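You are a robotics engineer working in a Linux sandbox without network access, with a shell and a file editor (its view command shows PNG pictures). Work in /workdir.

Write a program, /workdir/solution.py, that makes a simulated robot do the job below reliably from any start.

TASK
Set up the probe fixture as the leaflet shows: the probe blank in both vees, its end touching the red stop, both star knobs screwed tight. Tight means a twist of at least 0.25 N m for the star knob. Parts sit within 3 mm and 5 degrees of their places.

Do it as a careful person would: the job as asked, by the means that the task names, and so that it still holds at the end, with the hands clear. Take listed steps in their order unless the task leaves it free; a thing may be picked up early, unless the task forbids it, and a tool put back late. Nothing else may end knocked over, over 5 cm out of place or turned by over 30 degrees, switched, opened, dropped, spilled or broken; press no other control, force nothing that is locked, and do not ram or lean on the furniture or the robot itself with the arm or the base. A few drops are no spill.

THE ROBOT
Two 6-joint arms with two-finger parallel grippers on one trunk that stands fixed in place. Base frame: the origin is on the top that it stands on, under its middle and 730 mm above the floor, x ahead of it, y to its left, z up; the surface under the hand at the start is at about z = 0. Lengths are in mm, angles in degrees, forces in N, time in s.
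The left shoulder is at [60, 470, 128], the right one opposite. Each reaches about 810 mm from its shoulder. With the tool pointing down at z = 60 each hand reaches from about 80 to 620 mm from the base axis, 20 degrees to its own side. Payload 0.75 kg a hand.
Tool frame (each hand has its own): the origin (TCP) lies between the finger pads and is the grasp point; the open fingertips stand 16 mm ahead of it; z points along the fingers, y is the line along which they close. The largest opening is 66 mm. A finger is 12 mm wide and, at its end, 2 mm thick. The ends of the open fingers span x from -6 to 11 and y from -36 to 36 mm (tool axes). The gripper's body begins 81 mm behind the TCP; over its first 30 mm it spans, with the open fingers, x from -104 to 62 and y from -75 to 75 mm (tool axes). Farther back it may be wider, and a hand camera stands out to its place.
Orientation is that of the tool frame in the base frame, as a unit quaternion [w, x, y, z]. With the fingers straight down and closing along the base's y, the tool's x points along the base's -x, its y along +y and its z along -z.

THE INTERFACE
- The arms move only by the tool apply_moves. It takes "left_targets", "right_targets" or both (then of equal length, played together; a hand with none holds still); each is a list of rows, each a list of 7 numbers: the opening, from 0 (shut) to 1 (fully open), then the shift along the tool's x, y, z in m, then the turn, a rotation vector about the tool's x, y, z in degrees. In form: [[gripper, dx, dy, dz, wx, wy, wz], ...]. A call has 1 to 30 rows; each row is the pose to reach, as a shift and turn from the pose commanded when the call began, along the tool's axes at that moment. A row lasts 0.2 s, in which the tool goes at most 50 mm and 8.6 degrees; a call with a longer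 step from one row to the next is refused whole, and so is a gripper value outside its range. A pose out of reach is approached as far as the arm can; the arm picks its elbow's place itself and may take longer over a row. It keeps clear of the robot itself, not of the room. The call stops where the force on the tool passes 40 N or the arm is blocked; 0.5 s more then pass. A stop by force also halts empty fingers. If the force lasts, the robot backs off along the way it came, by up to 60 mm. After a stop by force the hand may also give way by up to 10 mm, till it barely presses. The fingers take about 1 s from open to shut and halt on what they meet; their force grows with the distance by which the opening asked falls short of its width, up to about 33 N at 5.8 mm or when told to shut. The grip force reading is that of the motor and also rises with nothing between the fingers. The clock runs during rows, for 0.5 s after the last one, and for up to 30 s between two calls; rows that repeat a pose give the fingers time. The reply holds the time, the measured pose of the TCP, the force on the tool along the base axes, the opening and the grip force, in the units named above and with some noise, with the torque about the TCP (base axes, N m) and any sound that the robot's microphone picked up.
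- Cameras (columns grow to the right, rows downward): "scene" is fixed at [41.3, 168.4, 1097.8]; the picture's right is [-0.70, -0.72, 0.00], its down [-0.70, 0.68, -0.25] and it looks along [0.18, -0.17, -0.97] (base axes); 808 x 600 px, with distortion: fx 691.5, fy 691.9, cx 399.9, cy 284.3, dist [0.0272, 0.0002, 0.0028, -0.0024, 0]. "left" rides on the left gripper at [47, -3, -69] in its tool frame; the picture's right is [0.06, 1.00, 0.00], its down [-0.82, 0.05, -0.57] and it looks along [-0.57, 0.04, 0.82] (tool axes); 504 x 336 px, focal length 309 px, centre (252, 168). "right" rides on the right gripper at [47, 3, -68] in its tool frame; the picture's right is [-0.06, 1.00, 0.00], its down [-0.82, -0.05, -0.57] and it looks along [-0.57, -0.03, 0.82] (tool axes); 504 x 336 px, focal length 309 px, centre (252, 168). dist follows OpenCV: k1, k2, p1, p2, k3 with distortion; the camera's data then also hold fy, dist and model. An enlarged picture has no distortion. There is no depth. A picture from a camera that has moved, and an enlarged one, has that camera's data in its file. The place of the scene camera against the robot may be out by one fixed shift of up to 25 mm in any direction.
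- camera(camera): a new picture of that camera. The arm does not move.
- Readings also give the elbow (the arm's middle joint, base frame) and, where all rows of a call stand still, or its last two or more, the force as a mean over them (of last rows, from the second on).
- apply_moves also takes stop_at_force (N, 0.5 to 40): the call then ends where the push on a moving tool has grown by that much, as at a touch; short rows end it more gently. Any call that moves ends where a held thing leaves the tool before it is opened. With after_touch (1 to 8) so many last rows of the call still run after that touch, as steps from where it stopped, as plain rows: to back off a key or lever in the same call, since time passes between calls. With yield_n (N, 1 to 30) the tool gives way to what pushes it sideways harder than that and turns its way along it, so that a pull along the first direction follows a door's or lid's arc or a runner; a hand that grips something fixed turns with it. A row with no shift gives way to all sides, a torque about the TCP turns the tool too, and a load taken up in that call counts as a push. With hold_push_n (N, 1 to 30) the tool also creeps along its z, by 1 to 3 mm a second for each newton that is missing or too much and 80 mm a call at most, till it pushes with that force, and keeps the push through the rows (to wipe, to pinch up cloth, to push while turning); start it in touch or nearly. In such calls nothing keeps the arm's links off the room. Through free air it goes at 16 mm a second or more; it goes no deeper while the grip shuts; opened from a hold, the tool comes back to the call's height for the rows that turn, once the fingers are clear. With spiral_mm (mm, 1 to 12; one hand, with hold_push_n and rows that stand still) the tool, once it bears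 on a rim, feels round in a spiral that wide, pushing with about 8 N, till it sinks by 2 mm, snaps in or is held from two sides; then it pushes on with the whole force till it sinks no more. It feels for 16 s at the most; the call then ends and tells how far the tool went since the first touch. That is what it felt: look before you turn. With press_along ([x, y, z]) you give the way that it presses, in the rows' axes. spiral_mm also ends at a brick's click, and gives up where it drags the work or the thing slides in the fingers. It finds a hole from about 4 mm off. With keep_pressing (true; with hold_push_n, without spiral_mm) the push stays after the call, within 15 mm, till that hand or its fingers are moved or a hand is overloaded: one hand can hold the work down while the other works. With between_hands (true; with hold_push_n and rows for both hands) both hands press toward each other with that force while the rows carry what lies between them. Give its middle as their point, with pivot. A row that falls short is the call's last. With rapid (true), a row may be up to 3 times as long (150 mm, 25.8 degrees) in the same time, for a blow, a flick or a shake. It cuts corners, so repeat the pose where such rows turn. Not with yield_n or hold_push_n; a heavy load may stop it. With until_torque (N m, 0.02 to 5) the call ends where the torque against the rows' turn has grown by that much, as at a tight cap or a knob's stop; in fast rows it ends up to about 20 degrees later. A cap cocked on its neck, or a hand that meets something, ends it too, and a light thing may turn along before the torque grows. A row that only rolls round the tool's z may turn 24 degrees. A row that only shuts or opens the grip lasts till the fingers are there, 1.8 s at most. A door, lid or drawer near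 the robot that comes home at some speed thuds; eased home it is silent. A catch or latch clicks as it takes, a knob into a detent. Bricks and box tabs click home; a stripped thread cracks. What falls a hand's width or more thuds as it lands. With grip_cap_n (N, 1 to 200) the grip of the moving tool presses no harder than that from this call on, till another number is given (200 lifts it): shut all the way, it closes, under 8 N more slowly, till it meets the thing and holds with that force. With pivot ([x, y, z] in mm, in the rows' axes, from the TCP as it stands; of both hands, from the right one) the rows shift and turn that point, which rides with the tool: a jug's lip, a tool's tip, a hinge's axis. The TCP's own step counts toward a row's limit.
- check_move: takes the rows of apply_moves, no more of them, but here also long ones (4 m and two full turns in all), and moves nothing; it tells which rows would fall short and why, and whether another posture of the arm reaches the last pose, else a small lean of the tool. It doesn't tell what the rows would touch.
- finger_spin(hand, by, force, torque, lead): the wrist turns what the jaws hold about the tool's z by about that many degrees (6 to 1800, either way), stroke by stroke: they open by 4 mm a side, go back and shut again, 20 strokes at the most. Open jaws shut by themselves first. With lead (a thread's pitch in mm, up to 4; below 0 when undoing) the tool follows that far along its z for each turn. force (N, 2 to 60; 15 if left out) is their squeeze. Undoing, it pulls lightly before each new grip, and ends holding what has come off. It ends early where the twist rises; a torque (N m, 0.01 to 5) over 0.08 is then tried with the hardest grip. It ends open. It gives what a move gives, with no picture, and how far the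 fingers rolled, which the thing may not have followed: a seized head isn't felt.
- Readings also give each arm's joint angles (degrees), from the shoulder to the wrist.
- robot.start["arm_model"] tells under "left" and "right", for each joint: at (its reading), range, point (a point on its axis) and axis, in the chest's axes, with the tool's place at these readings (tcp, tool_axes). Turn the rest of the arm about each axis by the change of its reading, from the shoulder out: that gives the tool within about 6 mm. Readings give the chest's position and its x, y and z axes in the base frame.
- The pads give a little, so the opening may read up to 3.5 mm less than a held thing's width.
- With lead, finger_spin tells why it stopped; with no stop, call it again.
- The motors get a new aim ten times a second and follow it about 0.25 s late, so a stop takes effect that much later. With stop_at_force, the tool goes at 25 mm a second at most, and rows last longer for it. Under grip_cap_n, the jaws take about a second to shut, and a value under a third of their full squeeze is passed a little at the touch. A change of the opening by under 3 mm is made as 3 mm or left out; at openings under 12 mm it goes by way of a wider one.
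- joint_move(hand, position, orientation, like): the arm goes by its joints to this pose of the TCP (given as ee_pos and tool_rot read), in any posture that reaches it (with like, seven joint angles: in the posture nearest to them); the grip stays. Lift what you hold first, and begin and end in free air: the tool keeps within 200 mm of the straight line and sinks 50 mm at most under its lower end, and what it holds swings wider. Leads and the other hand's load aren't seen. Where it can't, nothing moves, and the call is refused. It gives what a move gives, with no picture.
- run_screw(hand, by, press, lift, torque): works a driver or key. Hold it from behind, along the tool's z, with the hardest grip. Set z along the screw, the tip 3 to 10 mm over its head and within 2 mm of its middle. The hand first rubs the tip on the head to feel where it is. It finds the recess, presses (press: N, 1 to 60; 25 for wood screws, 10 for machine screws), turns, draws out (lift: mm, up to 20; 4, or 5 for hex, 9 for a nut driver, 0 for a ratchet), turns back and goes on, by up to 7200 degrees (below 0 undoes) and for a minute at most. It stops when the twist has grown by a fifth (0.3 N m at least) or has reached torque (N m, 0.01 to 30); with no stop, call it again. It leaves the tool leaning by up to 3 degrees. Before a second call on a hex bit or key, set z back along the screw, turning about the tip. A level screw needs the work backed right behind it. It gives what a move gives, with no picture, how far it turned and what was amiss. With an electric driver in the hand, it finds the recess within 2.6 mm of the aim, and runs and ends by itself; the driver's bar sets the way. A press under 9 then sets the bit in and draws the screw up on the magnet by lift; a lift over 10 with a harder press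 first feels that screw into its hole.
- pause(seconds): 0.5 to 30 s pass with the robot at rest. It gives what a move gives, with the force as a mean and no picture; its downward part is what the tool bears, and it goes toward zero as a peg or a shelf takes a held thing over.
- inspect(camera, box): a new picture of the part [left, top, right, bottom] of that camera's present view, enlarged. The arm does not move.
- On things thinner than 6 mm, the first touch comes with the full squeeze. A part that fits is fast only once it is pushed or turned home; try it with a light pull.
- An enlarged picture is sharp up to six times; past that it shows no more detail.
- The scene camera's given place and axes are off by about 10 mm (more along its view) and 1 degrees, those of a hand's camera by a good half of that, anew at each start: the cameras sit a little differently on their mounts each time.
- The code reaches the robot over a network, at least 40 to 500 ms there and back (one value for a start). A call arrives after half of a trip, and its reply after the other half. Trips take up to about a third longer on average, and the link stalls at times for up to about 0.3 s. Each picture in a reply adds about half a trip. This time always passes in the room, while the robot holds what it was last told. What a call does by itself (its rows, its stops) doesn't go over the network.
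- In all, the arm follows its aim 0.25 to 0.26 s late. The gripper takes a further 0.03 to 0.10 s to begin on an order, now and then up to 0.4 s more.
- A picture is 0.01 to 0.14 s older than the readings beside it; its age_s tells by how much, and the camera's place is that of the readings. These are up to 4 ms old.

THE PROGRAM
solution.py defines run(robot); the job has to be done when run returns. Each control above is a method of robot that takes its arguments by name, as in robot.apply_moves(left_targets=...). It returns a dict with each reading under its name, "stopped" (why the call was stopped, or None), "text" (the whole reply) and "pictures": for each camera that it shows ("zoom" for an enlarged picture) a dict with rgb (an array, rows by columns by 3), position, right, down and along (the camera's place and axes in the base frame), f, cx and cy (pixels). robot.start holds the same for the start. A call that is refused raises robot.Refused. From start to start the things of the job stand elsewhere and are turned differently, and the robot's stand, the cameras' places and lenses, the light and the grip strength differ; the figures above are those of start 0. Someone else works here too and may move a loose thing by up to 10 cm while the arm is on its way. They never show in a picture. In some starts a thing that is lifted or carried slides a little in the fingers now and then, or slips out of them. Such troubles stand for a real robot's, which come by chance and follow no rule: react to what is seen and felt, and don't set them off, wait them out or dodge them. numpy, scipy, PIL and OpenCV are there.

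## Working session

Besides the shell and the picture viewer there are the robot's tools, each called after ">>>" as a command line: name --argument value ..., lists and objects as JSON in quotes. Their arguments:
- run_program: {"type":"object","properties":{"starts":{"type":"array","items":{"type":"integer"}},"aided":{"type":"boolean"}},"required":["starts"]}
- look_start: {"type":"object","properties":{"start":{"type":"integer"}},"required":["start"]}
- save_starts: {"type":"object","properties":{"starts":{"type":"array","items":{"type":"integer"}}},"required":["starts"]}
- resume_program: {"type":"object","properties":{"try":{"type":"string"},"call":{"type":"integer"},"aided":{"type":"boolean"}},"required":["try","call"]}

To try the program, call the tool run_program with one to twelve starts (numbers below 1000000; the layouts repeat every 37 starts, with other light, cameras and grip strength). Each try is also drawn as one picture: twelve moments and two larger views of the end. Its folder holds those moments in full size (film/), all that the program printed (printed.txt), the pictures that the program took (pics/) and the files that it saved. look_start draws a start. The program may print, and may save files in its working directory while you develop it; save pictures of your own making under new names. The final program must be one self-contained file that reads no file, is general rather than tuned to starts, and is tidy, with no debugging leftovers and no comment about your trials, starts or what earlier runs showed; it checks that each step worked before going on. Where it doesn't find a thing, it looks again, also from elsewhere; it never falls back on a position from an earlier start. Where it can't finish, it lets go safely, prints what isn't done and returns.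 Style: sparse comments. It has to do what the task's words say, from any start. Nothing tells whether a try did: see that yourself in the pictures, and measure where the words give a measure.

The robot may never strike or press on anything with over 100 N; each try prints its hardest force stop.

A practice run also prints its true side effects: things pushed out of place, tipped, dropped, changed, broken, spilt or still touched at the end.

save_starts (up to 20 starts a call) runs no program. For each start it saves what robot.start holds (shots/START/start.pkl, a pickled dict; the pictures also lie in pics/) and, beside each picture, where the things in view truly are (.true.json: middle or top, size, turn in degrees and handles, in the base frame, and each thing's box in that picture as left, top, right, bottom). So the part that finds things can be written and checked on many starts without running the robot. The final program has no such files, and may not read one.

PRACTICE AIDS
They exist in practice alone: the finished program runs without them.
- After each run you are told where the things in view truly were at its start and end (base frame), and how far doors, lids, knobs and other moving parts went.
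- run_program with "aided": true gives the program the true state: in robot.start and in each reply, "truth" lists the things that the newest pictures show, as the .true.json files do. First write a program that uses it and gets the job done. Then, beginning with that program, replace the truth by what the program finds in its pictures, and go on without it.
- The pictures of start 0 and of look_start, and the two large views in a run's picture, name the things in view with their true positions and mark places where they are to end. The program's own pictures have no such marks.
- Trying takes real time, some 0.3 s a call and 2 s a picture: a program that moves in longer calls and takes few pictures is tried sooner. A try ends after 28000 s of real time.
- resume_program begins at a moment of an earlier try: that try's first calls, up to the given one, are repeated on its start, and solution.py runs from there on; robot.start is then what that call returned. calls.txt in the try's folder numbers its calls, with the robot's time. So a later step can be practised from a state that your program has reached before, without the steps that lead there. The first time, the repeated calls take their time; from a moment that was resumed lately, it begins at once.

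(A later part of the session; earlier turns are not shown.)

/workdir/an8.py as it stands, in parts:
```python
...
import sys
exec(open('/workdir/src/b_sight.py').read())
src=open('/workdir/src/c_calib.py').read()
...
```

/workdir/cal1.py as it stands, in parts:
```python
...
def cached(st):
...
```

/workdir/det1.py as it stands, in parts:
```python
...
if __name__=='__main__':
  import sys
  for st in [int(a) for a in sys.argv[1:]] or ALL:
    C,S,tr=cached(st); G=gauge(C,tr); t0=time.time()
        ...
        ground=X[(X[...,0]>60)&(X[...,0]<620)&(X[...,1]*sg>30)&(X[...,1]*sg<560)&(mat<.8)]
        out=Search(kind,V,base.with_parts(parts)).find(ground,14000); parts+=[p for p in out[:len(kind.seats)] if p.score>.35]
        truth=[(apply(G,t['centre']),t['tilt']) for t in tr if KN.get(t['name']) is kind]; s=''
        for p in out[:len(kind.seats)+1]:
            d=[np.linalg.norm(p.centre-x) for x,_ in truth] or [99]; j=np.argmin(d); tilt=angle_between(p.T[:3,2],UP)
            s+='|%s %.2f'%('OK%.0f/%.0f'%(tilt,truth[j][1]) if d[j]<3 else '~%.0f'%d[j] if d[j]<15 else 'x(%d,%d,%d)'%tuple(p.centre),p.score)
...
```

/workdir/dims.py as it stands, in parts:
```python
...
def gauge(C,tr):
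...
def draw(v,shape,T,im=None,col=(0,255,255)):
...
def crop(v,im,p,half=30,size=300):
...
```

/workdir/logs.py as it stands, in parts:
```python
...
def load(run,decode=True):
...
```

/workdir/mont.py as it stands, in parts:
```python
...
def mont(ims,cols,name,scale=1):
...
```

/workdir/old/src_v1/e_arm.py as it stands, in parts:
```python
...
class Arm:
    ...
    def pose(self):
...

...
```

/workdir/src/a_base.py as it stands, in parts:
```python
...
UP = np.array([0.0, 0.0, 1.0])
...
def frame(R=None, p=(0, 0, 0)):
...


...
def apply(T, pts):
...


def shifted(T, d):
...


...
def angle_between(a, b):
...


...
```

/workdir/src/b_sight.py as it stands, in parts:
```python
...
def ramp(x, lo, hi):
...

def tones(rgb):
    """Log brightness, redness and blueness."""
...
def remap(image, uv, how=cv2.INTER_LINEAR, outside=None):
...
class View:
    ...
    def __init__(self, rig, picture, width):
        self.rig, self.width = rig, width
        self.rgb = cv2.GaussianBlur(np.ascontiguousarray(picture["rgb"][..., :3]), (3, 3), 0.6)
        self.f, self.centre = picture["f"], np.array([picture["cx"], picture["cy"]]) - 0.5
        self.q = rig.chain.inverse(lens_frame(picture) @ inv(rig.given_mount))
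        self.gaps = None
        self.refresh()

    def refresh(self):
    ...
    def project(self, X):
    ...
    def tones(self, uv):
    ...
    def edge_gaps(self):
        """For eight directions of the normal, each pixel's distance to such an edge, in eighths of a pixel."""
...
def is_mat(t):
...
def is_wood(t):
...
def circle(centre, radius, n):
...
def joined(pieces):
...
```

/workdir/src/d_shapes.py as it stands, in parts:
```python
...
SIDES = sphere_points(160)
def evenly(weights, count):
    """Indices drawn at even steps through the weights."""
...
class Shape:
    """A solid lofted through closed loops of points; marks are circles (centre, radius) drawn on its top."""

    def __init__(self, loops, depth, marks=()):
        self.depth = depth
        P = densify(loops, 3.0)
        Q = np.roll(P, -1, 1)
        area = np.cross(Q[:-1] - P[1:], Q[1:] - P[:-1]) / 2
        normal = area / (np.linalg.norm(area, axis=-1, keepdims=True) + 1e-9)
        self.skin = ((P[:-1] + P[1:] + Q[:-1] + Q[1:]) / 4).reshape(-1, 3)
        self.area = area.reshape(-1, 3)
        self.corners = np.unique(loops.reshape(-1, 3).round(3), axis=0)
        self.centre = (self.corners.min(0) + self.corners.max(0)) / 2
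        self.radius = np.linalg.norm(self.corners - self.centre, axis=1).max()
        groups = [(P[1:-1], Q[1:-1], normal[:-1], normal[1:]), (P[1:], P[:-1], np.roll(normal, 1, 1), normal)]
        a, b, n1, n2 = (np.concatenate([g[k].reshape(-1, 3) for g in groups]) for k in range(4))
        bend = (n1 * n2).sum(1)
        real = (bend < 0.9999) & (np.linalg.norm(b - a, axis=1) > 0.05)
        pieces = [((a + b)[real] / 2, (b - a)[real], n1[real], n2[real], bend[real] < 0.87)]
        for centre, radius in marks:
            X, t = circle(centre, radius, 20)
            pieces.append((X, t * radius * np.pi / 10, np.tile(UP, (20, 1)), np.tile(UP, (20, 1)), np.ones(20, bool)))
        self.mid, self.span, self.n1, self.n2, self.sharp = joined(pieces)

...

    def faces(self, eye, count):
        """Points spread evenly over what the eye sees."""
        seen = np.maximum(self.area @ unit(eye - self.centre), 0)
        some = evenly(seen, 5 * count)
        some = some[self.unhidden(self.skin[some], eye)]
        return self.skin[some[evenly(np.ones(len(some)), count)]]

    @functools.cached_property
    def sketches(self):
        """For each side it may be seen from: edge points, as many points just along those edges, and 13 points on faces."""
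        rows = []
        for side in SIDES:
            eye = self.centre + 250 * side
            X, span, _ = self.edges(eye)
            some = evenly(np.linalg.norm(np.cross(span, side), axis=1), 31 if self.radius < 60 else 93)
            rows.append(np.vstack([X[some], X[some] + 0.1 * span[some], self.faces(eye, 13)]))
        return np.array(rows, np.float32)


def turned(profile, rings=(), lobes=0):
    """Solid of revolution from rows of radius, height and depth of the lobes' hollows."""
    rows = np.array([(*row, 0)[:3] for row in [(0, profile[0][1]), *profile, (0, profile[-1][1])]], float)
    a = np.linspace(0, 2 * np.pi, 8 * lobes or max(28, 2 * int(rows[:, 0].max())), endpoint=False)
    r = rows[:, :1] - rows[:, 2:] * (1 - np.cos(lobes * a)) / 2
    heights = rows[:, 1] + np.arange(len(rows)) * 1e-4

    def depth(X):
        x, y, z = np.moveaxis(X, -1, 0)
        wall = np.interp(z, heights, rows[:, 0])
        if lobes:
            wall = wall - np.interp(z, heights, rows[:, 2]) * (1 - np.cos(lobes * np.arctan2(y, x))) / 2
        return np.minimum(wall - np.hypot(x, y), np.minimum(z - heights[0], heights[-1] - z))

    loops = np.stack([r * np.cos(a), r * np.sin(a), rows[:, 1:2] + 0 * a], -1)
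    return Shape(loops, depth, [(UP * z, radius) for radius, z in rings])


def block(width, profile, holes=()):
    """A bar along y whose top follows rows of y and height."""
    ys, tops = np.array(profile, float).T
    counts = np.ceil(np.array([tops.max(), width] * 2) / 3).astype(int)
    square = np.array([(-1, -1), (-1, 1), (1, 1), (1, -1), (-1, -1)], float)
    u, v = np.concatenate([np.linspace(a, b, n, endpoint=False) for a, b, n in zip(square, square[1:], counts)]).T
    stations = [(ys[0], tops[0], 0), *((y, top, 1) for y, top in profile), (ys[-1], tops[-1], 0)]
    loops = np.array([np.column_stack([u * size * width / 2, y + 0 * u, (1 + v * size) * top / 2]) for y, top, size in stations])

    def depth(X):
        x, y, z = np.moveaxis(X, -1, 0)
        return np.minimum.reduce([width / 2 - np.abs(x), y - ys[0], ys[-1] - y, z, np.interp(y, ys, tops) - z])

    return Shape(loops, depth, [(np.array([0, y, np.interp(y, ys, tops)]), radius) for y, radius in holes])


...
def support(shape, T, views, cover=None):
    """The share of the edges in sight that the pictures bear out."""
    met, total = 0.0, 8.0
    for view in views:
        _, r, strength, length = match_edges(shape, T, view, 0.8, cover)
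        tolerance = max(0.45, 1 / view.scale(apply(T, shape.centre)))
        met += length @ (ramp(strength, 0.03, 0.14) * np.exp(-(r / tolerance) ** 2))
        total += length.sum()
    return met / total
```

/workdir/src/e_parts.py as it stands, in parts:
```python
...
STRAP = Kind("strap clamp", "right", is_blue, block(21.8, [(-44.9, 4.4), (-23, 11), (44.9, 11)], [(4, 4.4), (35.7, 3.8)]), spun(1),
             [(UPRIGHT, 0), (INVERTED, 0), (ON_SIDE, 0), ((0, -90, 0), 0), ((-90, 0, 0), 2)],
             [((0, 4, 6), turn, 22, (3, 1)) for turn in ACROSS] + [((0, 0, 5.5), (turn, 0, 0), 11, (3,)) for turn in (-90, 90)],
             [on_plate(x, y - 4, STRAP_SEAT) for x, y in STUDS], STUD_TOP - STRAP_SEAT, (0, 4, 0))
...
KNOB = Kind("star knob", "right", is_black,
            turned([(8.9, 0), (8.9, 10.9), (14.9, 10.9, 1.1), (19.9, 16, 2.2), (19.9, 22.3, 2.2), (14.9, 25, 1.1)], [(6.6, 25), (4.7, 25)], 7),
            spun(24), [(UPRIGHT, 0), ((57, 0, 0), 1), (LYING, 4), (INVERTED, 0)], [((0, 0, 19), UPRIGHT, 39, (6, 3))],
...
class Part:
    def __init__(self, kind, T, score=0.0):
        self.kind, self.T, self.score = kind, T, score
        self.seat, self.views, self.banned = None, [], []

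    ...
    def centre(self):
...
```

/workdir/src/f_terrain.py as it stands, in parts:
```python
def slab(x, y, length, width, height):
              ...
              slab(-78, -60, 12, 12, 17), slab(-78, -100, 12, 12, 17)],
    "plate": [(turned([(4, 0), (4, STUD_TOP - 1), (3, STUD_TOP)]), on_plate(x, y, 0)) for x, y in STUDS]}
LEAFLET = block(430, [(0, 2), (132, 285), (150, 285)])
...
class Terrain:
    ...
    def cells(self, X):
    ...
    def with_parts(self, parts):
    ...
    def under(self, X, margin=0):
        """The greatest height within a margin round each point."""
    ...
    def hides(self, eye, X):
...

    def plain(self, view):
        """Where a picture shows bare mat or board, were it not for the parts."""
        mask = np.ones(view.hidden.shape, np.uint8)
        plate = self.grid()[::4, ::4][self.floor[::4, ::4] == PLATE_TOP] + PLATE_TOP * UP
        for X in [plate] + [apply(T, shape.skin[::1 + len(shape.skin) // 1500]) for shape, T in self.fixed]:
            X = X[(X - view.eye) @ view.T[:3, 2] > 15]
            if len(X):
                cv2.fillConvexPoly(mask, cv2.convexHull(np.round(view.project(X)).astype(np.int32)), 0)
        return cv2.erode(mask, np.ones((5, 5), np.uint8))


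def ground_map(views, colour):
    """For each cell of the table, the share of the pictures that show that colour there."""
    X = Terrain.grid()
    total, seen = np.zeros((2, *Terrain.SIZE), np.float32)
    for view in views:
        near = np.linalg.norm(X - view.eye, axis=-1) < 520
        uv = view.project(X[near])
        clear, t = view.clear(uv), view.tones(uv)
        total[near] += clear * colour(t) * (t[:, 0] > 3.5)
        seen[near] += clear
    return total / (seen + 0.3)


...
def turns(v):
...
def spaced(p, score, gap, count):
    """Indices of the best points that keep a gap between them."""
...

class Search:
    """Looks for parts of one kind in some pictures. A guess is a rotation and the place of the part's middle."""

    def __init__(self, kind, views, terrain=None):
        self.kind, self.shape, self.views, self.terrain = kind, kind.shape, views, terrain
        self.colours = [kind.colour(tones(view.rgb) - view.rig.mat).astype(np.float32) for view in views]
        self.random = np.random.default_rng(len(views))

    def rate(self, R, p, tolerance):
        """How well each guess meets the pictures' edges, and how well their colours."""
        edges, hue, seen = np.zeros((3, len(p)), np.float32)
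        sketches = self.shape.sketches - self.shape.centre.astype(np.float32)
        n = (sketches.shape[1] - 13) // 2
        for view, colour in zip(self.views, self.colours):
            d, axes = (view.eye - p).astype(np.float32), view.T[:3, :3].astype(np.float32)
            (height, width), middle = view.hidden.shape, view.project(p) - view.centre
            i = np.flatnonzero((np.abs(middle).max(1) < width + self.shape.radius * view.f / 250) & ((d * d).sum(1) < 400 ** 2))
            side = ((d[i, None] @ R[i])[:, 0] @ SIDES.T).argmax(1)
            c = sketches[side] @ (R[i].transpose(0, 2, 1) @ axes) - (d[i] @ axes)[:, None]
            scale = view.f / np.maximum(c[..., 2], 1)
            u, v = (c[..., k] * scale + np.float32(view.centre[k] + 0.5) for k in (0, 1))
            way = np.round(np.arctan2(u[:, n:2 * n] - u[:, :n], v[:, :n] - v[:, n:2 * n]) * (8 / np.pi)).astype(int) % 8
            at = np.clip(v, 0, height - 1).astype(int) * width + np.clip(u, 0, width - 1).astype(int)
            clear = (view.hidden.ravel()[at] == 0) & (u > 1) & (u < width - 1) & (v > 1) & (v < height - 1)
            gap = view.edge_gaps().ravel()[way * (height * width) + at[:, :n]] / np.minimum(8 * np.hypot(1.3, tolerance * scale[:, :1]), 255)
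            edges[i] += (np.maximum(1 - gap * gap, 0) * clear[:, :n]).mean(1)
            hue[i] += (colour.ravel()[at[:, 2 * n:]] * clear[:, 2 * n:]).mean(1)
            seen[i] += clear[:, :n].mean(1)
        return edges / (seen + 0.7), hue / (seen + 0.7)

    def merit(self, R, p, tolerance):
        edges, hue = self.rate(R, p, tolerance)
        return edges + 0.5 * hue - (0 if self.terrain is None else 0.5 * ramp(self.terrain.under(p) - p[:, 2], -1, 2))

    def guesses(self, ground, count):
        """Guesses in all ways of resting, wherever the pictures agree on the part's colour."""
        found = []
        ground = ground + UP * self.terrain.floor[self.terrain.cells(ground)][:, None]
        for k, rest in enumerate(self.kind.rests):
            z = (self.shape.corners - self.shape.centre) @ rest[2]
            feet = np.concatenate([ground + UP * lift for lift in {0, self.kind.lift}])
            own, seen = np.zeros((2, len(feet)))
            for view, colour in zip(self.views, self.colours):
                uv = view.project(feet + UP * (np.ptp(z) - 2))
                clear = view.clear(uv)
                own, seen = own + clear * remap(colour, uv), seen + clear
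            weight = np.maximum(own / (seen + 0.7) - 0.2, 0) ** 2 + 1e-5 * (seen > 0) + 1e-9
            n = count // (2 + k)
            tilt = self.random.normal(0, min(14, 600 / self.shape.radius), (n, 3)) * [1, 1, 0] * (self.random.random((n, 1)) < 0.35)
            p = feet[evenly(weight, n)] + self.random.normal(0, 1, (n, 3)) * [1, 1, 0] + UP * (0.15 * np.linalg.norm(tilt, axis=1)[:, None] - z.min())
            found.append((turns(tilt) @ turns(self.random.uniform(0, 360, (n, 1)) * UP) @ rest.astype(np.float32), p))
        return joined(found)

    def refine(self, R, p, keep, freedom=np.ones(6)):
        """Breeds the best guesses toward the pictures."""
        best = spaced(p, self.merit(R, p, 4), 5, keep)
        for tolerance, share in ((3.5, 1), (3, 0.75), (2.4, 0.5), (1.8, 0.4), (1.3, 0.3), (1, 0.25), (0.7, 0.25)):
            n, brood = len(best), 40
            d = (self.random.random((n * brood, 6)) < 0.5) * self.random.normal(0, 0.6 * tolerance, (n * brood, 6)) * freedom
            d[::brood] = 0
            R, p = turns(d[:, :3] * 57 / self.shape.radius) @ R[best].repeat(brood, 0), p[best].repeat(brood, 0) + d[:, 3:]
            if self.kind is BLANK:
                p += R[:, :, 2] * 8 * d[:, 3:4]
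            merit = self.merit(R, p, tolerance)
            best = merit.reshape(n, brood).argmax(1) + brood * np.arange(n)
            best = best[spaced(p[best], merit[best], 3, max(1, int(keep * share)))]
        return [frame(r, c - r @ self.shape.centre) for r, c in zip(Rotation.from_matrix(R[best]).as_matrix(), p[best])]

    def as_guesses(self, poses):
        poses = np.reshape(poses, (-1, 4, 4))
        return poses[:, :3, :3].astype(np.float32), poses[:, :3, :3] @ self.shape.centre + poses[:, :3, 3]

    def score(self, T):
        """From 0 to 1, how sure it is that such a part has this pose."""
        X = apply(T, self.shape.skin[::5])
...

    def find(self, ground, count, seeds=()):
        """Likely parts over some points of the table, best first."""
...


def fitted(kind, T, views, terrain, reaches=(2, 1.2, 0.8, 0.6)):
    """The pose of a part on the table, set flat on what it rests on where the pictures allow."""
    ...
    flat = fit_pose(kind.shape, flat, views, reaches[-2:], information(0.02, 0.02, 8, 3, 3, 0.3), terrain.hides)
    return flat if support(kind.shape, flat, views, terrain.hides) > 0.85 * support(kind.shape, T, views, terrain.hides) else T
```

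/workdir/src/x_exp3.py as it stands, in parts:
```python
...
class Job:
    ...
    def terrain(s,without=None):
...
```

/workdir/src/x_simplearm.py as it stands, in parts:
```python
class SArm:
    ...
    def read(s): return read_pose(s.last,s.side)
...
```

View /workdir/tmp/m.png

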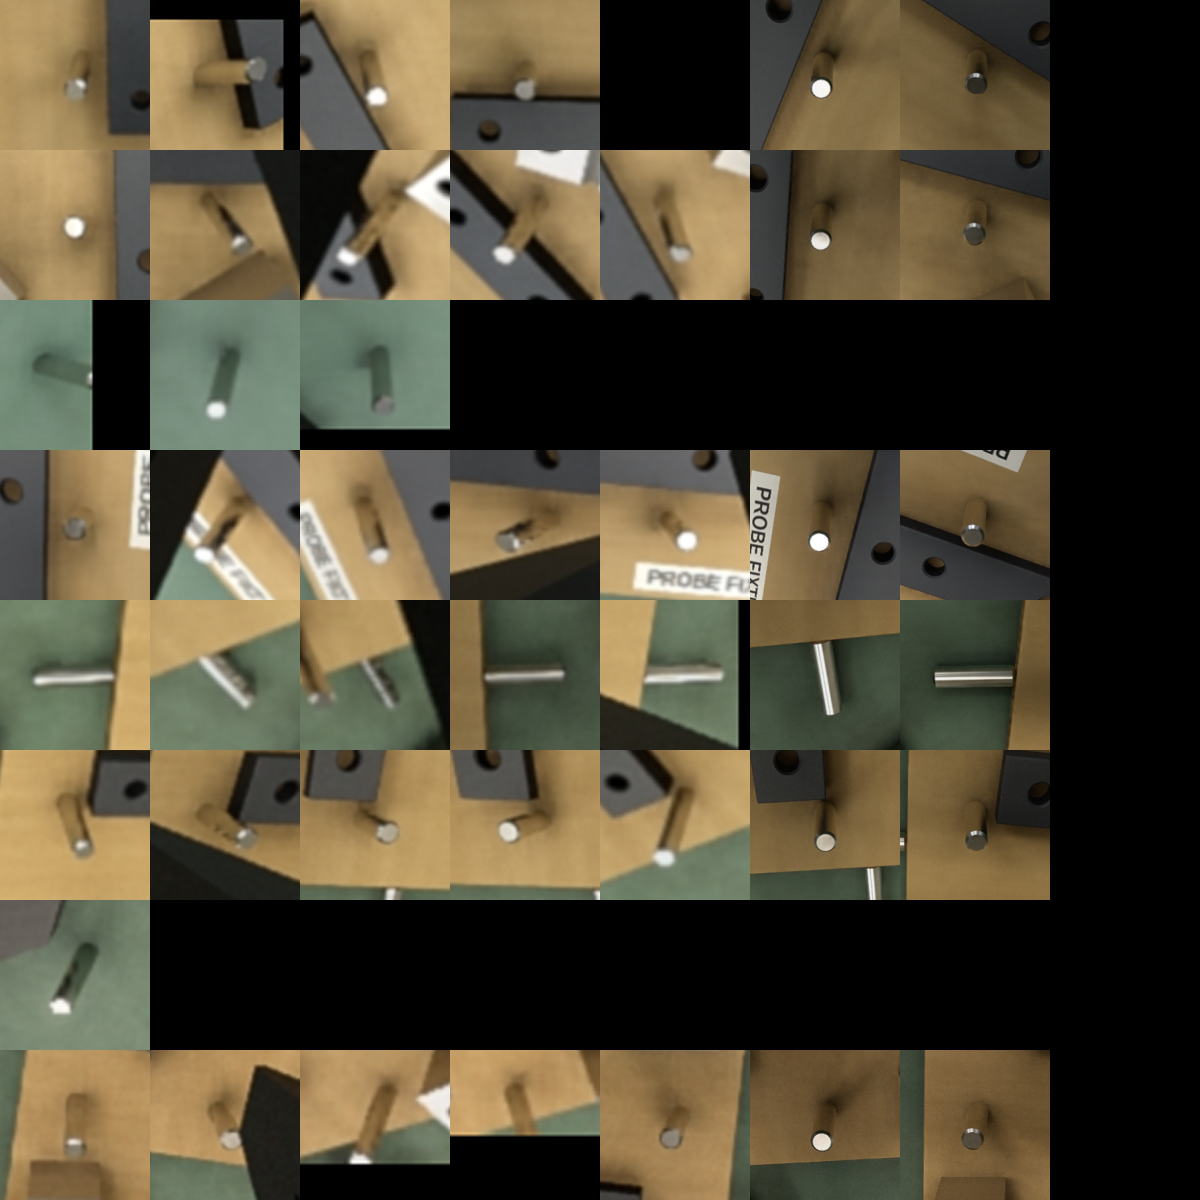

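```bash
cd /workdir && python - <<'E'
s=open('src/f_terrain.py').read()
a=s.index('    def plain(self'); b=s.index('def ground_map')
s=s[:a]+'''    def plain(self, view):
        """Where a picture shows none of the fixed things."""
        if view.plain is None:
            mask = np.ones(view.hidden.shape, np.uint8)
            for shape, T in self.fixed:
                X = apply(T, shape.corners if shape.radius < 120 else shape.skin[::23])
                X = X[(X - view.eye) @ view.T[:3, 2] > 15]
                if len(X):
                    cv2.fillConvexPoly(mask, cv2.convexHull(np.round(view.project(X)).astype(np.int32)), 0)
            view.plain = cv2.erode(mask, np.ones((5, 5), np.uint8))
        return view.plain


'''+s[b:]
a=s.index('    def score(self'); b=s.index('    def find(self')
s=s[:a]+'''    def features(self, T):
        X, area = apply(T, self.shape.skin), self.shape.area @ T[:3, :3].T
        floating = ramp((X[:, 2] - self.terrain.under(X, 4)).min(), 2.5, 6)
        sunk = np.mean(X[:, 2] < self.terrain.under(X) - 2)
        views = [view for view in self.views if np.linalg.norm(view.eye - X[0]) < 400]
        tops = X[evenly(np.maximum(area[:, 2] - 0.6 * np.linalg.norm(area, axis=1), 0) + 1e-9, 60)]
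        hue, plain, seen = 0.0, 0.0, 0.3
        for view in views:
            uv = view.project(tops)
            clear = view.clear(uv) & ~self.terrain.hides(view.eye, tops)
            hue, seen = hue + np.mean(clear * self.kind.colour(view.tones(uv))), seen + clear.mean()
            plain += np.mean(clear * remap(self.terrain.plain(view), uv, cv2.INTER_NEAREST))
        return support(self.shape, T, views, self.terrain.hides), hue / seen, plain / seen, floating, sunk, seen

    def score(self, T):
        """From 0 to 1, how sure it is that such a part has this pose."""
        s, hue, plain, floating, sunk, seen = self.features(T)
        return s * ramp(hue, -0.1, 0.7) * (1 - 0.5 * max(floating, ramp(sunk, 0.3, 0.6))) * (0.6 + 0.4 * ramp(plain, 0, 0.5))

'''+s[b:]
open('src/f_terrain.py','w').write(s)
s=open('src/b_sight.py').read()
s=s.replace("        self.gaps = None\n        self.refresh()","        self.gaps = self.plain = None\n        self.refresh()")
open('src/b_sight.py','w').write(s)
s=open('det1.py').read()
s=s.replace("out=Search(kind,V,base.with_parts(parts)).find(ground,14000);","se=Search(kind,V,base.with_parts(parts)); out=se.find(ground,14000);")
s=s.replace("        for p in out[:len(kind.seats)+1]:\n","        for p in out: rows.append((st,kind.name,min([np.linalg.norm(p.centre-x) for x,_ in truth] or [99]),len(truth)<len(kind.seats),p.T,p.score,se.features(p.T)))\n        for p in out[:len(kind.seats)+1]:\n")
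s=s.replace("  import sys\n","  import sys; rows=[]\n")+"  pickle.dump(rows,open('tmp/rows%s.pkl'%sys.argv[1],'wb'))\n"
open('det1.py','w').write(s)
E
export OMP_NUM_THREADS=1; (python det1.py 0 9 14 1 4 11 > tmp/a.txt &  python det1.py 16 20 28 32 34 36 > tmp/b.txt; wait); cat tmp/a.txt tmp/b.txt | grep -E "start|probe|dowel| t "
```

```text
start 0 t 5.6
  probe 1 |x(301,19,20) 0.79|x(187,90,20) 0.33
  dowel 4 |ok 0.69|ok 0.68|OK7/0 0.57|OK90/90 0.45|x(208,528,5) 0.40
  t 33.1
start 9 t 4.9
  probe 1 |x(277,55,20) 0.67|~6 0.51
  dowel 4 |ok 0.67|ok 0.55|x(203,529,8) 0.47|x(138,91,20) 0.39|x(326,152,36) 0.31
  t 30.8
start 14 t 5.2
  probe 1 |x(413,352,31) 0.55|x(426,103,21) 0.42
  dowel 4 |ok 0.65|ok 0.64|x(200,515,4) 0.55|x(203,477,6) 0.52|x(351,124,21) 0.43
  t 33.1
start 1 t 4.9
  probe 1 |x(455,43,20) 0.85|OK90/0 0.52
  dowel 4 |ok 0.70|ok 0.70|ok 0.68|x(505,422,12) 0.53|x(392,215,21) 0.38
  t 31.0
start 4 t 5.5
  probe 1 |~4 0.54|x(281,97,21) 0.41
  dowel 4 |~4 0.80|~3 0.71|ok 0.68|x(207,529,8) 0.49|x(186,369,12) 0.38
  t 34.5
start 11 t 5.8
  probe 1 |x(395,290,31) 0.46|x(277,471,2) 0.36
  dowel 4 |~3 0.73|ok 0.70|ok 0.68|ok 0.64|x(204,429,8) 0.49
  t 33.4
start 16 t 5.6
  probe 1 |OK90/0 0.53|x(327,423,4) 0.40
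  dowel 4 |ok 0.66|ok 0.66|x(256,424,6) 0.45|x(258,265,9) 0.41|x(325,82,24) 0.40
  t 33.7
start 20 t 4.9
  probe 1 |OK90/0 0.52|x(259,65,20) 0.39
  dowel 4 |ok 0.69|ok 0.67|ok 0.62|OK90/90 0.53|x(243,296,9) 0.41
  t 28.7
start 28 t 5.2
  probe 1 |x(274,44,21) 0.47|x(399,229,31) 0.47
  dowel 4 |ok 0.77|ok 0.65|ok 0.65|x(213,425,8) 0.52|x(200,254,13) 0.37
  t 31.6
start 32 t 5.0
  probe 1 |x(286,31,21) 0.48|OK90/0 0.47
  dowel 4 |ok 0.76|ok 0.73|x(197,268,9) 0.39|x(447,340,37) 0.38|x(139,35,22) 0.34
  t 30.1
start 34 t 5.9
  probe 1 |x(449,391,30) 0.45|x(362,55,20) 0.37
  dowel 4 |ok 0.71|~3 0.71|ok 0.70|x(263,526,8) 0.41|x(362,53,21) 0.28
  t 31.4
start 36 t 5.4
  probe 1 |x(315,23,21) 0.70|x(372,143,21) 0.46
  dowel 4 |ok 0.78|ok 0.77|ok 0.76|ok 0.72|x(241,152,21) 0.35
  t 35.6
```

```bash
cd /workdir && cat > an36.py <<'E'
from det1 import *
rows=pickle.load(open('tmp/rows0.pkl','rb'))+pickle.load(open('tmp/rows16.pkl','rb'))
np.set_printoptions(precision=2,suppress=True,linewidth=200)
for k in STEPS:
    R=[r for r in rows if r[1]==k.name]; tp=np.array([(r[5],*r[6]) for r in R if r[2]<5.5]); fp=np.array([(r[5],*r[6]) for r in R if r[2]>16 and not r[3]])
    print(k.name,len(tp),len(fp),'\n  T10',np.percentile(tp,10,0),'T50',np.percentile(tp,50,0),'\n  F  ',fp[np.argsort(-fp[:,0])[:2]].ravel() if len(fp) else '')
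for st in (9,14,16,28,32,34):
    C,S,tr=cached(st); G=gauge(C,tr); V=[x['v'] for x in S if x['tag']=='survey' and x['side']=='left']
    for t in tr:
        if t['name']=='dowel pin':
            c=apply(G,t['centre']); d=min(np.linalg.norm(apply(r[4],[0,0,15])-c) for r in rows if r[0]==st and r[1]=='dowel pin')
            if d>4: print(st,c,t['tilt'],sum(v.clear(v.project(c+UP*15)) for v in V))
E
OMP_NUM_THREADS=1 python an36.py
```

```text
dowel pin 36 59 
  T10 [0.6  0.64 0.77 0.47 0.   0.   3.3 ] T50 [0.69 0.7  0.86 0.91 0.   0.   4.3 ] 
  F   [0.55 0.58 0.66 0.91 0.   0.   3.18 0.53 0.57 0.8  0.91 0.14 0.   3.3 ]
vee block 24 31 
  T10 [0.52 0.52 0.83 0.9  0.   0.   3.35] T50 [0.71 0.71 0.88 0.92 0.   0.   4.19] 
  F   [0.4  0.4  0.69 0.92 0.   0.06 3.62 0.3  0.3  0.91 0.94 0.   0.11 5.3 ]
height setter 12 12 
  T10 [0.5  0.64 0.51 0.85 0.   0.   3.31] T50 [0.68 0.68 0.68 0.92 0.   0.   4.18] 
  F   [0.09 0.5  0.04 0.93 0.   0.13 4.3  0.09 0.39 0.07 0.93 0.   0.   4.05]
end stop 12 5 
  T10 [0.53 0.53 0.68 0.72 0.   0.   2.45] T50 [0.6  0.62 0.86 0.9  0.   0.   3.3 ] 
  F   [0.3  0.35 0.59 0.93 0.   0.   4.48 0.28 0.41 0.45 0.87 0.   0.07 2.32]
heel post 23 34 
  T10 [0.49 0.55 0.61 0.75 0.   0.   2.7 ] T50 [0.63 0.65 0.74 0.91 0.   0.   3.75] 
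  F   [0.62 0.62 0.74 0.77 0.   0.   1.3  0.51 0.51 0.77 0.77 0.   0.   1.3 ]
probe blank 5 32 
  T10 [0.49 0.51 0.67 0.62 0.   0.02 3.3 ] T50 [0.52 0.52 0.8  0.69 0.   0.03 4.08] 
  F   [0.85 0.92 0.73 0.73 0.   0.34 1.22 0.79 0.92 0.87 0.91 0.   0.38 3.17]
strap clamp 23 1 
  T10 [0.64 0.64 0.82 0.86 0.   0.   3.82] T50 [0.7  0.7  0.89 0.93 0.   0.   4.83] 
  F   [0.45 0.49 0.63 0.95 0.   0.   5.78]
washer 15 74 
  T10 [0.51 0.67 0.9  0.16 0.   0.   3.3 ] T50 [0.55 0.75 0.91 0.18 0.   0.   3.3 ] 
  F   [0.42 0.54 0.88 0.22 0.   0.   4.3  0.41 0.5  0.63 0.37 0.   0.04 5.13]
star knob 11 2 
  T10 [0.47 0.54 0.49 0.9  0.   0.   3.08] T50 [0.51 0.59 0.62 0.91 0.   0.   3.92] 
  F   [0.59 0.59 0.74 0.77 0.   0.   1.3  0.25 0.32 0.6  0.84 0.19 0.   1.83]
9 [188.76 486.26  24.  ] 0 1
9 [245.39 363.44  24.  ] 0 3
14 [244.08 186.78  15.  ] 0 6
14 [186.81 434.49   4.  ] 90 3
16 [148.49 357.6   15.  ] 0 2
16 [310.92 246.29  24.  ] 0 9
28 [112.98 353.54  15.  ] 0 1
32 [ 89.69 364.68  15.  ] 0 1
32 [249.62 239.31  24.  ] 0 4
34 [296.42 288.95  24.  ] 0 3
```

```bash
cd /workdir && python - <<'E'
s=open('src/d_shapes.py').read()
a=s.index('    def faces(self'); b=s.index('def turned')
s=s[:a]+'''    @functools.cached_property
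    def crowns(self):
        """For each side that may be up: points on the faces that look that way."""
        size = np.linalg.norm(self.area, axis=1)
        return np.array([self.skin[evenly(np.maximum(self.area @ side - 0.6 * size, 0) + 1e-6 * size, 13)] for side in SIDES], np.float32)

    @functools.cached_property
    def sketches(self):
        """For each side it may be seen from: edge points, then as many points just along those edges."""
        rows = []
        for side in SIDES:
            X, span, _ = self.edges(self.centre + 250 * side)
            some = evenly(np.linalg.norm(np.cross(span, side), axis=1), 31 if self.radius < 60 else 93)
            rows.append(np.vstack([X[some], X[some] + 0.1 * span[some]]))
        return np.array(rows, np.float32)


'''+s[b:]
open('src/d_shapes.py','w').write(s)
s=open('src/f_terrain.py').read()
a=s.index('    def plain(self'); b=s.index('def ground_map')
s=s[:a]+'''    def plain(self, view):
        """Where a picture shows none of the big fixed things."""
        if view.plain is None:
            mask = np.ones(view.hidden.shape, np.uint8)
            for X in [apply(T, shape.skin[::1 + len(shape.skin) // 1500]) for shape, T in self.fixed if shape.radius > 30]:
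                X = X[(X - view.eye) @ view.T[:3, 2] > 15]
                if len(X):
                    cv2.fillConvexPoly(mask, cv2.convexHull(np.round(view.project(X)).astype(np.int32)), 0)
            view.plain = cv2.erode(mask, np.ones((7, 7), np.uint8))
        return view.plain


'''+s[b:]
s=s.replace('''"plate": [(turned''','''"plate": [slab(0, 0, 260, 130, PLATE_TOP)] + [(turned''')
a=s.index('class Search'); b=s.index('def fitted')
s=s[:a]+'''class Search:
    """Looks for parts of one kind in some pictures. A guess is a rotation and the place of the part's middle.

    The part's colour counts only by the share doubt where a fixed thing may have given it.
    """

    def __init__(self, kind, views, terrain=None, doubt=1.0):
        self.kind, self.shape, self.views, self.terrain = kind, kind.shape, views, terrain
        self.colours = [kind.colour(tones(view.rgb) - view.rig.mat).astype(np.float32) for view in views]
        if doubt < 1:
            self.colours = [np.where(terrain.plain(view), c, doubt * c) for view, c in zip(views, self.colours)]
        self.random = np.random.default_rng(int(views[-1].rgb.sum()))

    def rate(self, R, p, tolerance):
        """How well each guess meets the pictures' edges, and how well their colours."""
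        edges, hue, seen, topped = np.zeros((4, len(p)), np.float32)
        middle, n = self.shape.centre.astype(np.float32), self.shape.sketches.shape[1] // 2
        crowns = self.shape.crowns[(R[:, 2] @ SIDES.T).argmax(1)]
        for view, colour in zip(self.views, self.colours):
            d, axes = (view.eye - p).astype(np.float32), view.T[:3, :3].astype(np.float32)
            height, width = view.hidden.shape
            off = np.abs(view.project(p) - view.centre) - self.shape.radius * view.f / 200
            i = np.flatnonzero((off < view.centre).all(1) & ((d * d).sum(1) < 400 ** 2))
            side = ((d[i, None] @ R[i])[:, 0] @ SIDES.T).argmax(1)
            c = (np.concatenate([self.shape.sketches[side], crowns[i]], 1) - middle) @ (R[i].transpose(0, 2, 1) @ axes) - (d[i] @ axes)[:, None]
            scale = view.f / np.maximum(c[..., 2], 1)
            u, v = (c[..., k] * scale + np.float32(view.centre[k] + 0.5) for k in (0, 1))
            way = np.round(np.arctan2(u[:, n:2 * n] - u[:, :n], v[:, :n] - v[:, n:2 * n]) * (8 / np.pi)).astype(int) % 8
            at = np.clip(v, 0, height - 1).astype(int) * width + np.clip(u, 0, width - 1).astype(int)
            clear = (view.hidden.ravel()[at] == 0) & (u > 1) & (u < width - 1) & (v > 1) & (v < height - 1)
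            gap = view.edge_gaps().ravel()[way * (height * width) + at[:, :n]] / np.minimum(8 * np.hypot(1.3, tolerance * scale[:, :1]), 255)
            edges[i] += (np.maximum(1 - gap * gap, 0) * clear[:, :n]).mean(1)
            seen[i] += clear[:, :n].mean(1)
            hue[i] += (colour.ravel()[at[:, 2 * n:]] * clear[:, 2 * n:]).mean(1)
            topped[i] += clear[:, 2 * n:].mean(1)
        return edges / (seen + 0.7), hue / (topped + 0.5)

    def merit(self, R, p, tolerance):
        edges, hue = self.rate(R, p, tolerance)
        if self.terrain is None:
            return edges
        return edges + 0.6 * hue - 0.5 * ramp(self.terrain.under(p) - p[:, 2], -1.5, 1)

    def guesses(self, ground, count):
        """Guesses in all ways of resting, wherever the pictures agree on the part's colour."""
        found = []
        ground = ground + UP * self.terrain.floor[self.terrain.cells(ground)][:, None]
        feet = np.concatenate([ground + UP * lift for lift in {0, self.kind.lift}])
        for k, rest in enumerate(self.kind.rests):
            z = (self.shape.corners - self.shape.centre) @ rest[2]
            own, seen = np.zeros((2, len(feet)))
            for view, colour in zip(self.views, self.colours):
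                uv = view.project(feet + UP * (np.ptp(z) - 1))
                clear = view.clear(uv)
                own, seen = own + clear * remap(colour, uv), seen + clear
            weight = np.maximum(own / (seen + 0.7) - 0.2, 0) ** 3 + 1e-6 * (seen > 0) + 1e-10
            n = count // (2 + k)
            tilt = self.random.normal(0, min(14, 600 / self.shape.radius), (n, 3)) * [1, 1, 0] * (self.random.random((n, 1)) < 0.35)
            p = feet[evenly(weight, n)] + self.random.normal(0, 1, (n, 3)) * [1, 1, 0] + UP * (0.15 * np.linalg.norm(tilt, axis=1)[:, None] - z.min())
            found.append((turns(tilt) @ turns(self.random.uniform(0, 360, (n, 1)) * UP) @ rest.astype(np.float32), p))
        return joined(found)

    def refine(self, R, p, keep, freedom=np.ones(6)):
        """Breeds the best guesses toward the pictures."""
        def marks(R, p):
            return np.hstack([p, 4 * R[:, 2, 2:]])

        best = spaced(marks(R, p), self.merit(R, p, 4), 5, keep)
        for tolerance, share in ((3.5, 1), (3, 0.75), (2.4, 0.6), (1.8, 0.5), (1.3, 0.4), (1, 0.35), (0.7, 0.3)):
            n, brood = len(best), 40
            d = (self.random.random((n * brood, 6)) < 0.5) * self.random.normal(0, 0.6 * tolerance, (n * brood, 6)) * freedom
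            d[::brood] = 0
            R, p = turns(d[:, :3] * 57 / self.shape.radius) @ R[best].repeat(brood, 0), p[best].repeat(brood, 0) + d[:, 3:]
            merit = self.merit(R, p, tolerance)
            best = merit.reshape(n, brood).argmax(1) + brood * np.arange(n)
            best = best[spaced(marks(R[best], p[best]), merit[best], 4, max(1, int(keep * share)))]
        return [frame(r, c - r @ self.shape.centre) for r, c in zip(Rotation.from_matrix(R[best]).as_matrix(), p[best])]

    def as_guesses(self, poses):
        poses = np.reshape(poses, (-1, 4, 4))
        return poses[:, :3, :3].astype(np.float32), poses[:, :3, :3] @ self.shape.centre + poses[:, :3, 3]

    def near(self, T):
        return [view for view in self.views if np.linalg.norm(view.eye - apply(T, self.shape.centre)) < 400]

    def score(self, T):
        """From 0 to 1, how sure it is that such a part has this pose."""
        X = apply(T, self.shape.skin[evenly(np.linalg.norm(self.shape.area, axis=1), 300)])
        floating = ramp((X[:, 2] - self.terrain.under(X, 4)).min(), 3, 6)
        sunk = ramp(np.mean(X[:, 2] < self.terrain.under(X) - 1.5), 0.12, 0.3) * (abs(T[2, 2]) < 0.99)
        hue = self.rate(*self.as_guesses(T), 0.5)[1][0]
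        return support(self.shape, T, self.near(T), self.terrain.hides) * ramp(hue, -0.15, 0.55) * (1 - 0.5 * max(floating, sunk))

    def polished(self, T):
        T = fitted(self.kind, T, self.near(T), self.terrain, (1.5, 1))
        if self.kind is BLANK:
            slid = np.array([shifted(T, T[:3, 2] * d) for d in np.arange(-120, 120, 1.5)])
            T = fitted(self.kind, slid[self.merit(*self.as_guesses(slid), 1.2).argmax()], self.near(T), self.terrain, (3, 1.5, 1))
        return Part(self.kind, T, self.score(T))

    def find(self, ground, count, seeds=()):
        """Likely parts over some points of the table, best first."""
        parts = [self.polished(T) for T in self.refine(*joined([self.guesses(ground, count), self.as_guesses(seeds)]), int(count ** 0.5 / 2.5))]
        rank = np.array([part.score * (1.1 if part.T[2, 2] > 0.7 else 1) for part in parts])
        return [parts[k] for k in spaced(np.array([part.centre for part in parts]), rank, max(8, 0.6 * self.shape.radius), 8)]


'''+s[b:]
open('src/f_terrain.py','w').write(s)
s=open('det1.py').read()
s=s.replace("base.with_parts(parts));","base.with_parts(parts),.35);").replace(",se.features(p.T)","")
open('det1.py','w').write(s)
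E
export OMP_NUM_THREADS=1; (python det1.py 0 9 14 1 4 11 > tmp/a.txt &  python det1.py 16 20 28 32 34 36 > tmp/b.txt; wait); cat tmp/a.txt tmp/b.txt | grep -E "probe|dowel|180/0"; tail -1 tmp/a.txt
```

```text
  probe 1 |OK90/0 0.52|x(273,527,3) 0.38
  dowel 4 |ok 0.69|ok 0.68|ok 0.66|x(195,528,2) 0.53|x(203,527,7) 0.50
  vee b 2 |OK180/0 0.62|ok 0.56
  probe 1 |~3 0.51|x(268,528,1) 0.44
  dowel 4 |ok 0.67|ok 0.57|x(201,527,7) 0.59|ok 0.54|x(191,529,4) 0.52
  probe 1 |x(258,478,4) 0.59|OK90/0 0.54
  dowel 4 |ok 0.65|ok 0.63|x(203,513,6) 0.60|OK90/90 0.53|x(205,477,10) 0.51
  strap 2 |OK180/0 0.73|~4 0.64
  probe 1 |OK90/0 0.55
  dowel 4 |ok 0.70|ok 0.69|ok 0.69|ok 0.58|x(254,529,3) 0.60
  probe 1 |~4 0.56|x(273,529,2) 0.52
  dowel 4 |~4 0.80|~4 0.73|~3 0.72|ok 0.66|x(203,527,3) 0.66
  vee b 2 |ok 0.75|OK180/0 0.78
  probe 1 |x(288,471,2) 0.57|OK90/0 0.51
  dowel 4 |~3 0.71|ok 0.69|ok 0.68|ok 0.64|x(204,429,7) 0.53
  probe 1 |x(325,423,4) 0.59|OK90/0 0.56
  dowel 4 |ok 0.70|ok 0.66|x(254,422,6) 0.61|x(253,458,4) 0.53|ok 0.47
  strap 2 |OK9/10 0.84|OK180/0 0.71
  probe 1 |OK90/0 0.50|x(330,520,3) 0.42
  dowel 4 |ok 0.70|ok 0.67|ok 0.66|x(257,514,7) 0.53|x(248,515,3) 0.52
  vee b 2 |ok 0.76|OK180/0 0.80
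  probe 1 |OK90/0 0.50|x(284,464,2) 0.46
  dowel 4 |ok 0.77|ok 0.69|ok 0.64|x(211,424,6) 0.67|x(211,460,4) 0.58
  vee b 2 |ok 0.77|OK180/0 0.84
  probe 1 |OK90/0 0.54|x(297,466,2) 0.50
  dowel 4 |ok 0.75|ok 0.74|ok 0.62|x(210,425,6) 0.61|x(213,462,8) 0.50
  probe 1 |OK90/0 0.51|x(333,524,4) 0.45
  dowel 4 |~3 0.72|ok 0.71|ok 0.70|x(265,526,8) 0.54|ok 0.49
  strap 2 |OK180/0 0.73|~6 0.55
  probe 1 |OK90/0 0.63|x(326,475,2) 0.37
  dowel 4 |ok 0.77|ok 0.77|ok 0.76|ok 0.73|x(250,474,4) 0.60
  t 41.2
```

```bash
cd /workdir && python - <<'E'
s=open('src/d_shapes.py').read()
s=s.replace("marks are circles (centre, radius) drawn on its top.","marks are circles (centre, radius) on its top or, at height 0, underneath.")
s=s.replace('''            X, t = circle(centre, radius, 20)
            pieces.append((X, t * radius * np.pi / 10, np.tile(UP, (20, 1)), np.tile(UP, (20, 1)), np.ones(20, bool)))''','''            (X, t), out = circle(centre, radius, 20), np.tile(UP if centre[2] else -UP, (20, 1))
            pieces.append((X, t * radius * np.pi / 10, out, out, np.ones(20, bool)))''')
s=s.replace("[(np.array([0, y, np.interp(y, ys, tops)]), radius) for y, radius in holes]","[(np.array([0, y, z]), radius) for y, radius in holes for z in (0, np.interp(y, ys, tops))]")
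s=s.replace('''"""The share of the edges in sight that the pictures bear out."""''','''"""The share of the edges in sight that the pictures bear out, and the length of those edges."""''').replace("    return met / total\n","    return met / total, total\n")
open('src/d_shapes.py','w').write(s)
s=open('src/e_parts.py').read()
s=s.replace("[(6.6, 25), (4.7, 25)], 7)","[(6.6, 25), (4.7, 25), (4.7, 0)], 7)")
s=s.replace('''    def __init__(self, kind, T, score=0.0):
        self.kind, self.T, self.score = kind, T, score''','''    def __init__(self, kind, T, score=0.0, evidence=0.0):
        self.kind, self.T, self.score, self.evidence = kind, T, score, evidence''')
open('src/e_parts.py','w').write(s)
s=open('src/f_terrain.py').read()
a=s.index('    def score(self'); b=s.index('    def polished')
s=s[:a]+'''    def ends_free(self, T):
        """Whether a round part that lies stops where it should, unlike a cable."""
        ends = apply(T, [(0, 0, -3.5), (0, 0, 2 * self.shape.centre[2] + 3.5)])
        bare, seen = np.full((2, 2), 0.2)
        for view in self.near(T):
            uv = view.project(ends)
            clear, t = view.clear(uv), view.tones(uv)
            bare += clear * np.maximum.reduce([is_mat(t) * (t[:, 0] > 3.4), is_wood(t), 1 - remap(self.terrain.plain(view), uv, cv2.INTER_NEAREST)])
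            seen += clear
        return (bare / seen).min() if self.kind.round and abs(T[2, 2]) < 0.5 else 1.0

    def judged(self, T):
        """A part with that pose, scored from 0 to 1 by how sure it is."""
        X = apply(T, self.shape.skin[evenly(np.linalg.norm(self.shape.area, axis=1), 300)])
        floating = ramp((X[:, 2] - self.terrain.under(X, 4)).min(), 3, 6)
        sunk = ramp(np.mean(X[:, 2] < self.terrain.under(X) - 1.5), 0.12, 0.3) * (abs(T[2, 2]) < 0.99)
        hue = self.rate(*self.as_guesses(T), 0.5)[1][0]
        share, length = support(self.shape, T, self.near(T), self.terrain.hides)
        score = share * ramp(hue, -0.15, 0.55) * (1 - 0.5 * max(floating, sunk, ramp(self.ends_free(T), 0.6, 0.25)))
        return Part(self.kind, T, score, (score - 0.3) * length)

'''+s[b:]
s=s.replace("return Part(self.kind, T, self.score(T))","return self.judged(T)")
s=s.replace('''        rank = np.array([part.score * (1.1 if part.T[2, 2] > 0.7 else 1) for part in parts])
        return [parts[k] for k in spaced(np.array([part.centre for part in parts]), rank, max(8, 0.6 * self.shape.radius), 8)]
''','''        best = spaced(np.array([part.centre for part in parts]), np.array([part.evidence for part in parts]), max(8, 0.6 * self.shape.radius), 10)
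        return sorted((parts[k] for k in best), key=lambda part: -part.score)
''')
s=s.replace("terrain.hides) > 0.85 * support(kind.shape, T, views, terrain.hides) else T","terrain.hides)[0] > 0.85 * support(kind.shape, T, views, terrain.hides)[0] else T")
s=s.replace("np.hstack([p, 4 * R[:, 2, 2:]])","np.hstack([p, 4 * R[:, 2, 2:], 3 * R[:, :2, 1] * (self.kind is STRAP)])")
open('src/f_terrain.py','w').write(s)
E
export OMP_NUM_THREADS=1; (python det1.py 0 9 14 1 4 11 > tmp/a.txt &  python det1.py 16 20 28 32 34 36 > tmp/b.txt; wait); cat tmp/a.txt tmp/b.txt | grep -E "probe|dowel|1[678][0-9]/[0-9] |~[1-9][0-9] 0.[4-9]" | cut -c1-110; tail -1 tmp/a.txt
```

```text
  probe 1 |OK90/0 0.52|x(260,527,4) 0.43
  dowel 4 |ok 0.69|ok 0.69|ok 0.66|OK90/90 0.43|x(204,527,8) 0.36
  probe 1 |~3 0.51|x(269,528,2) 0.47
  dowel 4 |ok 0.67|OK9/0 0.56|ok 0.55|x(199,529,2) 0.53|ok 0.40
  probe 1 |x(258,478,4) 0.59|OK90/0 0.54
  dowel 4 |ok 0.64|ok 0.62|x(202,513,7) 0.57|OK90/90 0.52|x(201,476,9) 0.47
  probe 1 |OK90/0 0.55
  dowel 4 |ok 0.70|ok 0.70|ok 0.69|ok 0.58|x(254,530,7) 0.47
  probe 1 |~4 0.56|x(273,529,2) 0.52
  dowel 4 |~4 0.80|~4 0.72|~3 0.72|ok 0.65|x(204,530,7) 0.52
  probe 1 |x(276,471,2) 0.56|OK90/0 0.51
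  dowel 4 |~3 0.73|ok 0.69|ok 0.67|ok 0.64|x(204,429,7) 0.59
  washe 2 |ok 0.71|ok 0.70|~13 0.40
  probe 1 |x(325,423,4) 0.59|OK90/0 0.56
  dowel 4 |ok 0.70|ok 0.66|x(254,422,6) 0.61|x(255,462,3) 0.48|ok 0.47
  probe 1 |OK90/0 0.50|x(330,520,3) 0.42
  dowel 4 |ok 0.70|ok 0.67|ok 0.62|OK90/90 0.48|x(257,514,7) 0.46
  probe 1 |OK90/0 0.50|x(284,464,2) 0.46
  dowel 4 |ok 0.77|ok 0.69|ok 0.66|x(211,460,4) 0.59|x(214,425,9) 0.53
  probe 1 |OK90/0 0.54|x(285,465,2) 0.49
  dowel 4 |ok 0.76|ok 0.73|x(211,425,6) 0.63|ok 0.60|x(214,462,7) 0.55
  probe 1 |OK90/0 0.51|x(333,524,4) 0.45
  dowel 4 |~3 0.72|ok 0.71|ok 0.69|ok 0.49|x(261,527,6) 0.35
  strap 2 |OK180/0 0.71|~6 0.52
  probe 1 |OK90/0 0.63|x(326,475,2) 0.37
  dowel 4 |ok 0.77|ok 0.77|ok 0.76|ok 0.73|x(252,510,4) 0.52
  t 42.5
```

```bash
cd /workdir && cat > an37.py <<'E'
from det1 import *
from mont import *
rows=pickle.load(open('tmp/rows0.pkl','rb'))+pickle.load(open('tmp/rows16.pkl','rb'))
np.set_printoptions(precision=2,suppress=True,linewidth=200); ims=[]
for st in (0,14,16,32):
    C,S,tr=cached(st); V=[x['v'] for x in S if x['tag']=='survey' and x['side']=='left']
    ml=np.median(np.concatenate([(lambda t:t[...,0][(is_mat(t)>.9)&(v.hidden[::6,::6]==0)])(tones(v.rgb[::6,::6])-v.rig.mat) for v in V]))
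    for k in (PIN,BLANK):
      for r in [r for r in rows if r[0]==st and r[1]==k.name and r[5]>.42][:5]:
        T=r[4]; X=apply(T,k.shape.crowns[(SIDES@T[2,:3]).argmax()]); t=np.concatenate([v.tones(v.project(X))[v.clear(v.project(X))] for v in V])
        print(st,k.name[:5],'T' if r[2]<6 else 'F','tilt %3.0f'%angle_between(T[:3,2],UP),'mat %.2f'%ml,np.percentile(t[:,0],[10,25,50,75,90]),np.median(t[:,1:],0))
        if r[2]>6: c=apply(T,k.shape.centre); v=[v for v in V if v.clear(v.project(c))][0]; ims.append(crop(v,draw(v,k.shape,T),c,k.shape.radius*1.2+15,200))
mont(ims,6,'tmp/m.png')
E
OMP_NUM_THREADS=1 python an37.py
```

```text
0 dowel T tilt   0 mat 4.66 [4.6  4.7  5.12 5.33 5.37] [0.2  0.08]
0 dowel T tilt   0 mat 4.66 [4.89 4.98 5.32 5.41 5.45] [0.2  0.08]
0 dowel T tilt   0 mat 4.66 [4.88 5.06 5.28 5.41 5.45] [0.19 0.11]
0 dowel T tilt  90 mat 4.66 [4.72 4.95 5.13 5.27 5.37] [0.16 0.1 ]
0 probe T tilt  90 mat 4.66 [4.98 5.1  5.2  5.29 5.34] [0.21 0.06]
0 probe F tilt  90 mat 4.66 [3.86 4.01 4.17 4.33 4.51] [0.14 0.08]
14 dowel T tilt   0 mat 4.68 [4.68 5.07 5.41 5.49 5.52] [0.2  0.11]
14 dowel T tilt   0 mat 4.68 [4.69 4.76 4.94 5.05 5.52] [0.21 0.09]
14 dowel F tilt  81 mat 4.68 [3.83 4.04 4.2  4.37 4.45] [0.18 0.14]
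14 dowel T tilt  90 mat 4.68 [4.16 4.28 4.5  4.98 5.22] [0.14 0.03]
14 dowel F tilt  71 mat 4.68 [3.82 4.15 4.25 4.42 4.63] [0.17 0.13]
14 probe F tilt  93 mat 4.68 [3.78 4.02 4.13 4.28 4.45] [0.16 0.1 ]
14 probe T tilt  90 mat 4.68 [4.79 5.06 5.28 5.36 5.42] [0.22 0.08]
16 dowel T tilt   0 mat 4.77 [4.88 4.95 5.39 5.47 5.51] [0.2  0.09]
16 dowel T tilt   0 mat 4.77 [4.7  4.78 5.32 5.49 5.53] [0.2  0.09]
16 dowel F tilt  90 mat 4.77 [3.77 3.94 4.26 4.38 4.58] [0.17 0.12]
16 dowel F tilt 105 mat 4.77 [3.64 3.82 4.14 4.29 4.46] [0.19 0.12]
16 dowel T tilt   0 mat 4.77 [4.82 4.93 5.   5.32 5.51] [0.2  0.08]
16 probe F tilt  90 mat 4.77 [3.88 4.08 4.31 4.42 4.6 ] [0.16 0.09]
16 probe T tilt  90 mat 4.77 [4.93 5.11 5.24 5.41 5.46] [0.21 0.07]
32 dowel T tilt   0 mat 4.51 [4.73 4.76 4.96 5.06 5.29] [0.21 0.08]
32 dowel T tilt   0 mat 4.51 [4.72 4.8  4.97 5.42 5.53] [0.18 0.12]
32 dowel F tilt  82 mat 4.51 [3.57 3.71 4.2  4.36 4.52] [0.19 0.14]
32 dowel T tilt   0 mat 4.51 [5.16 5.45 5.48 5.54 5.55] [0.11 0.19]
32 dowel F tilt 108 mat 4.51 [3.57 3.74 4.02 4.16 4.34] [0.19 0.14]
32 probe T tilt  90 mat 4.51 [4.64 4.82 4.94 5.27 5.38] [0.23 0.02]
32 probe F tilt  90 mat 4.51 [2.99 3.61 3.84 4.17 4.36] [0.18 0.11]
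```

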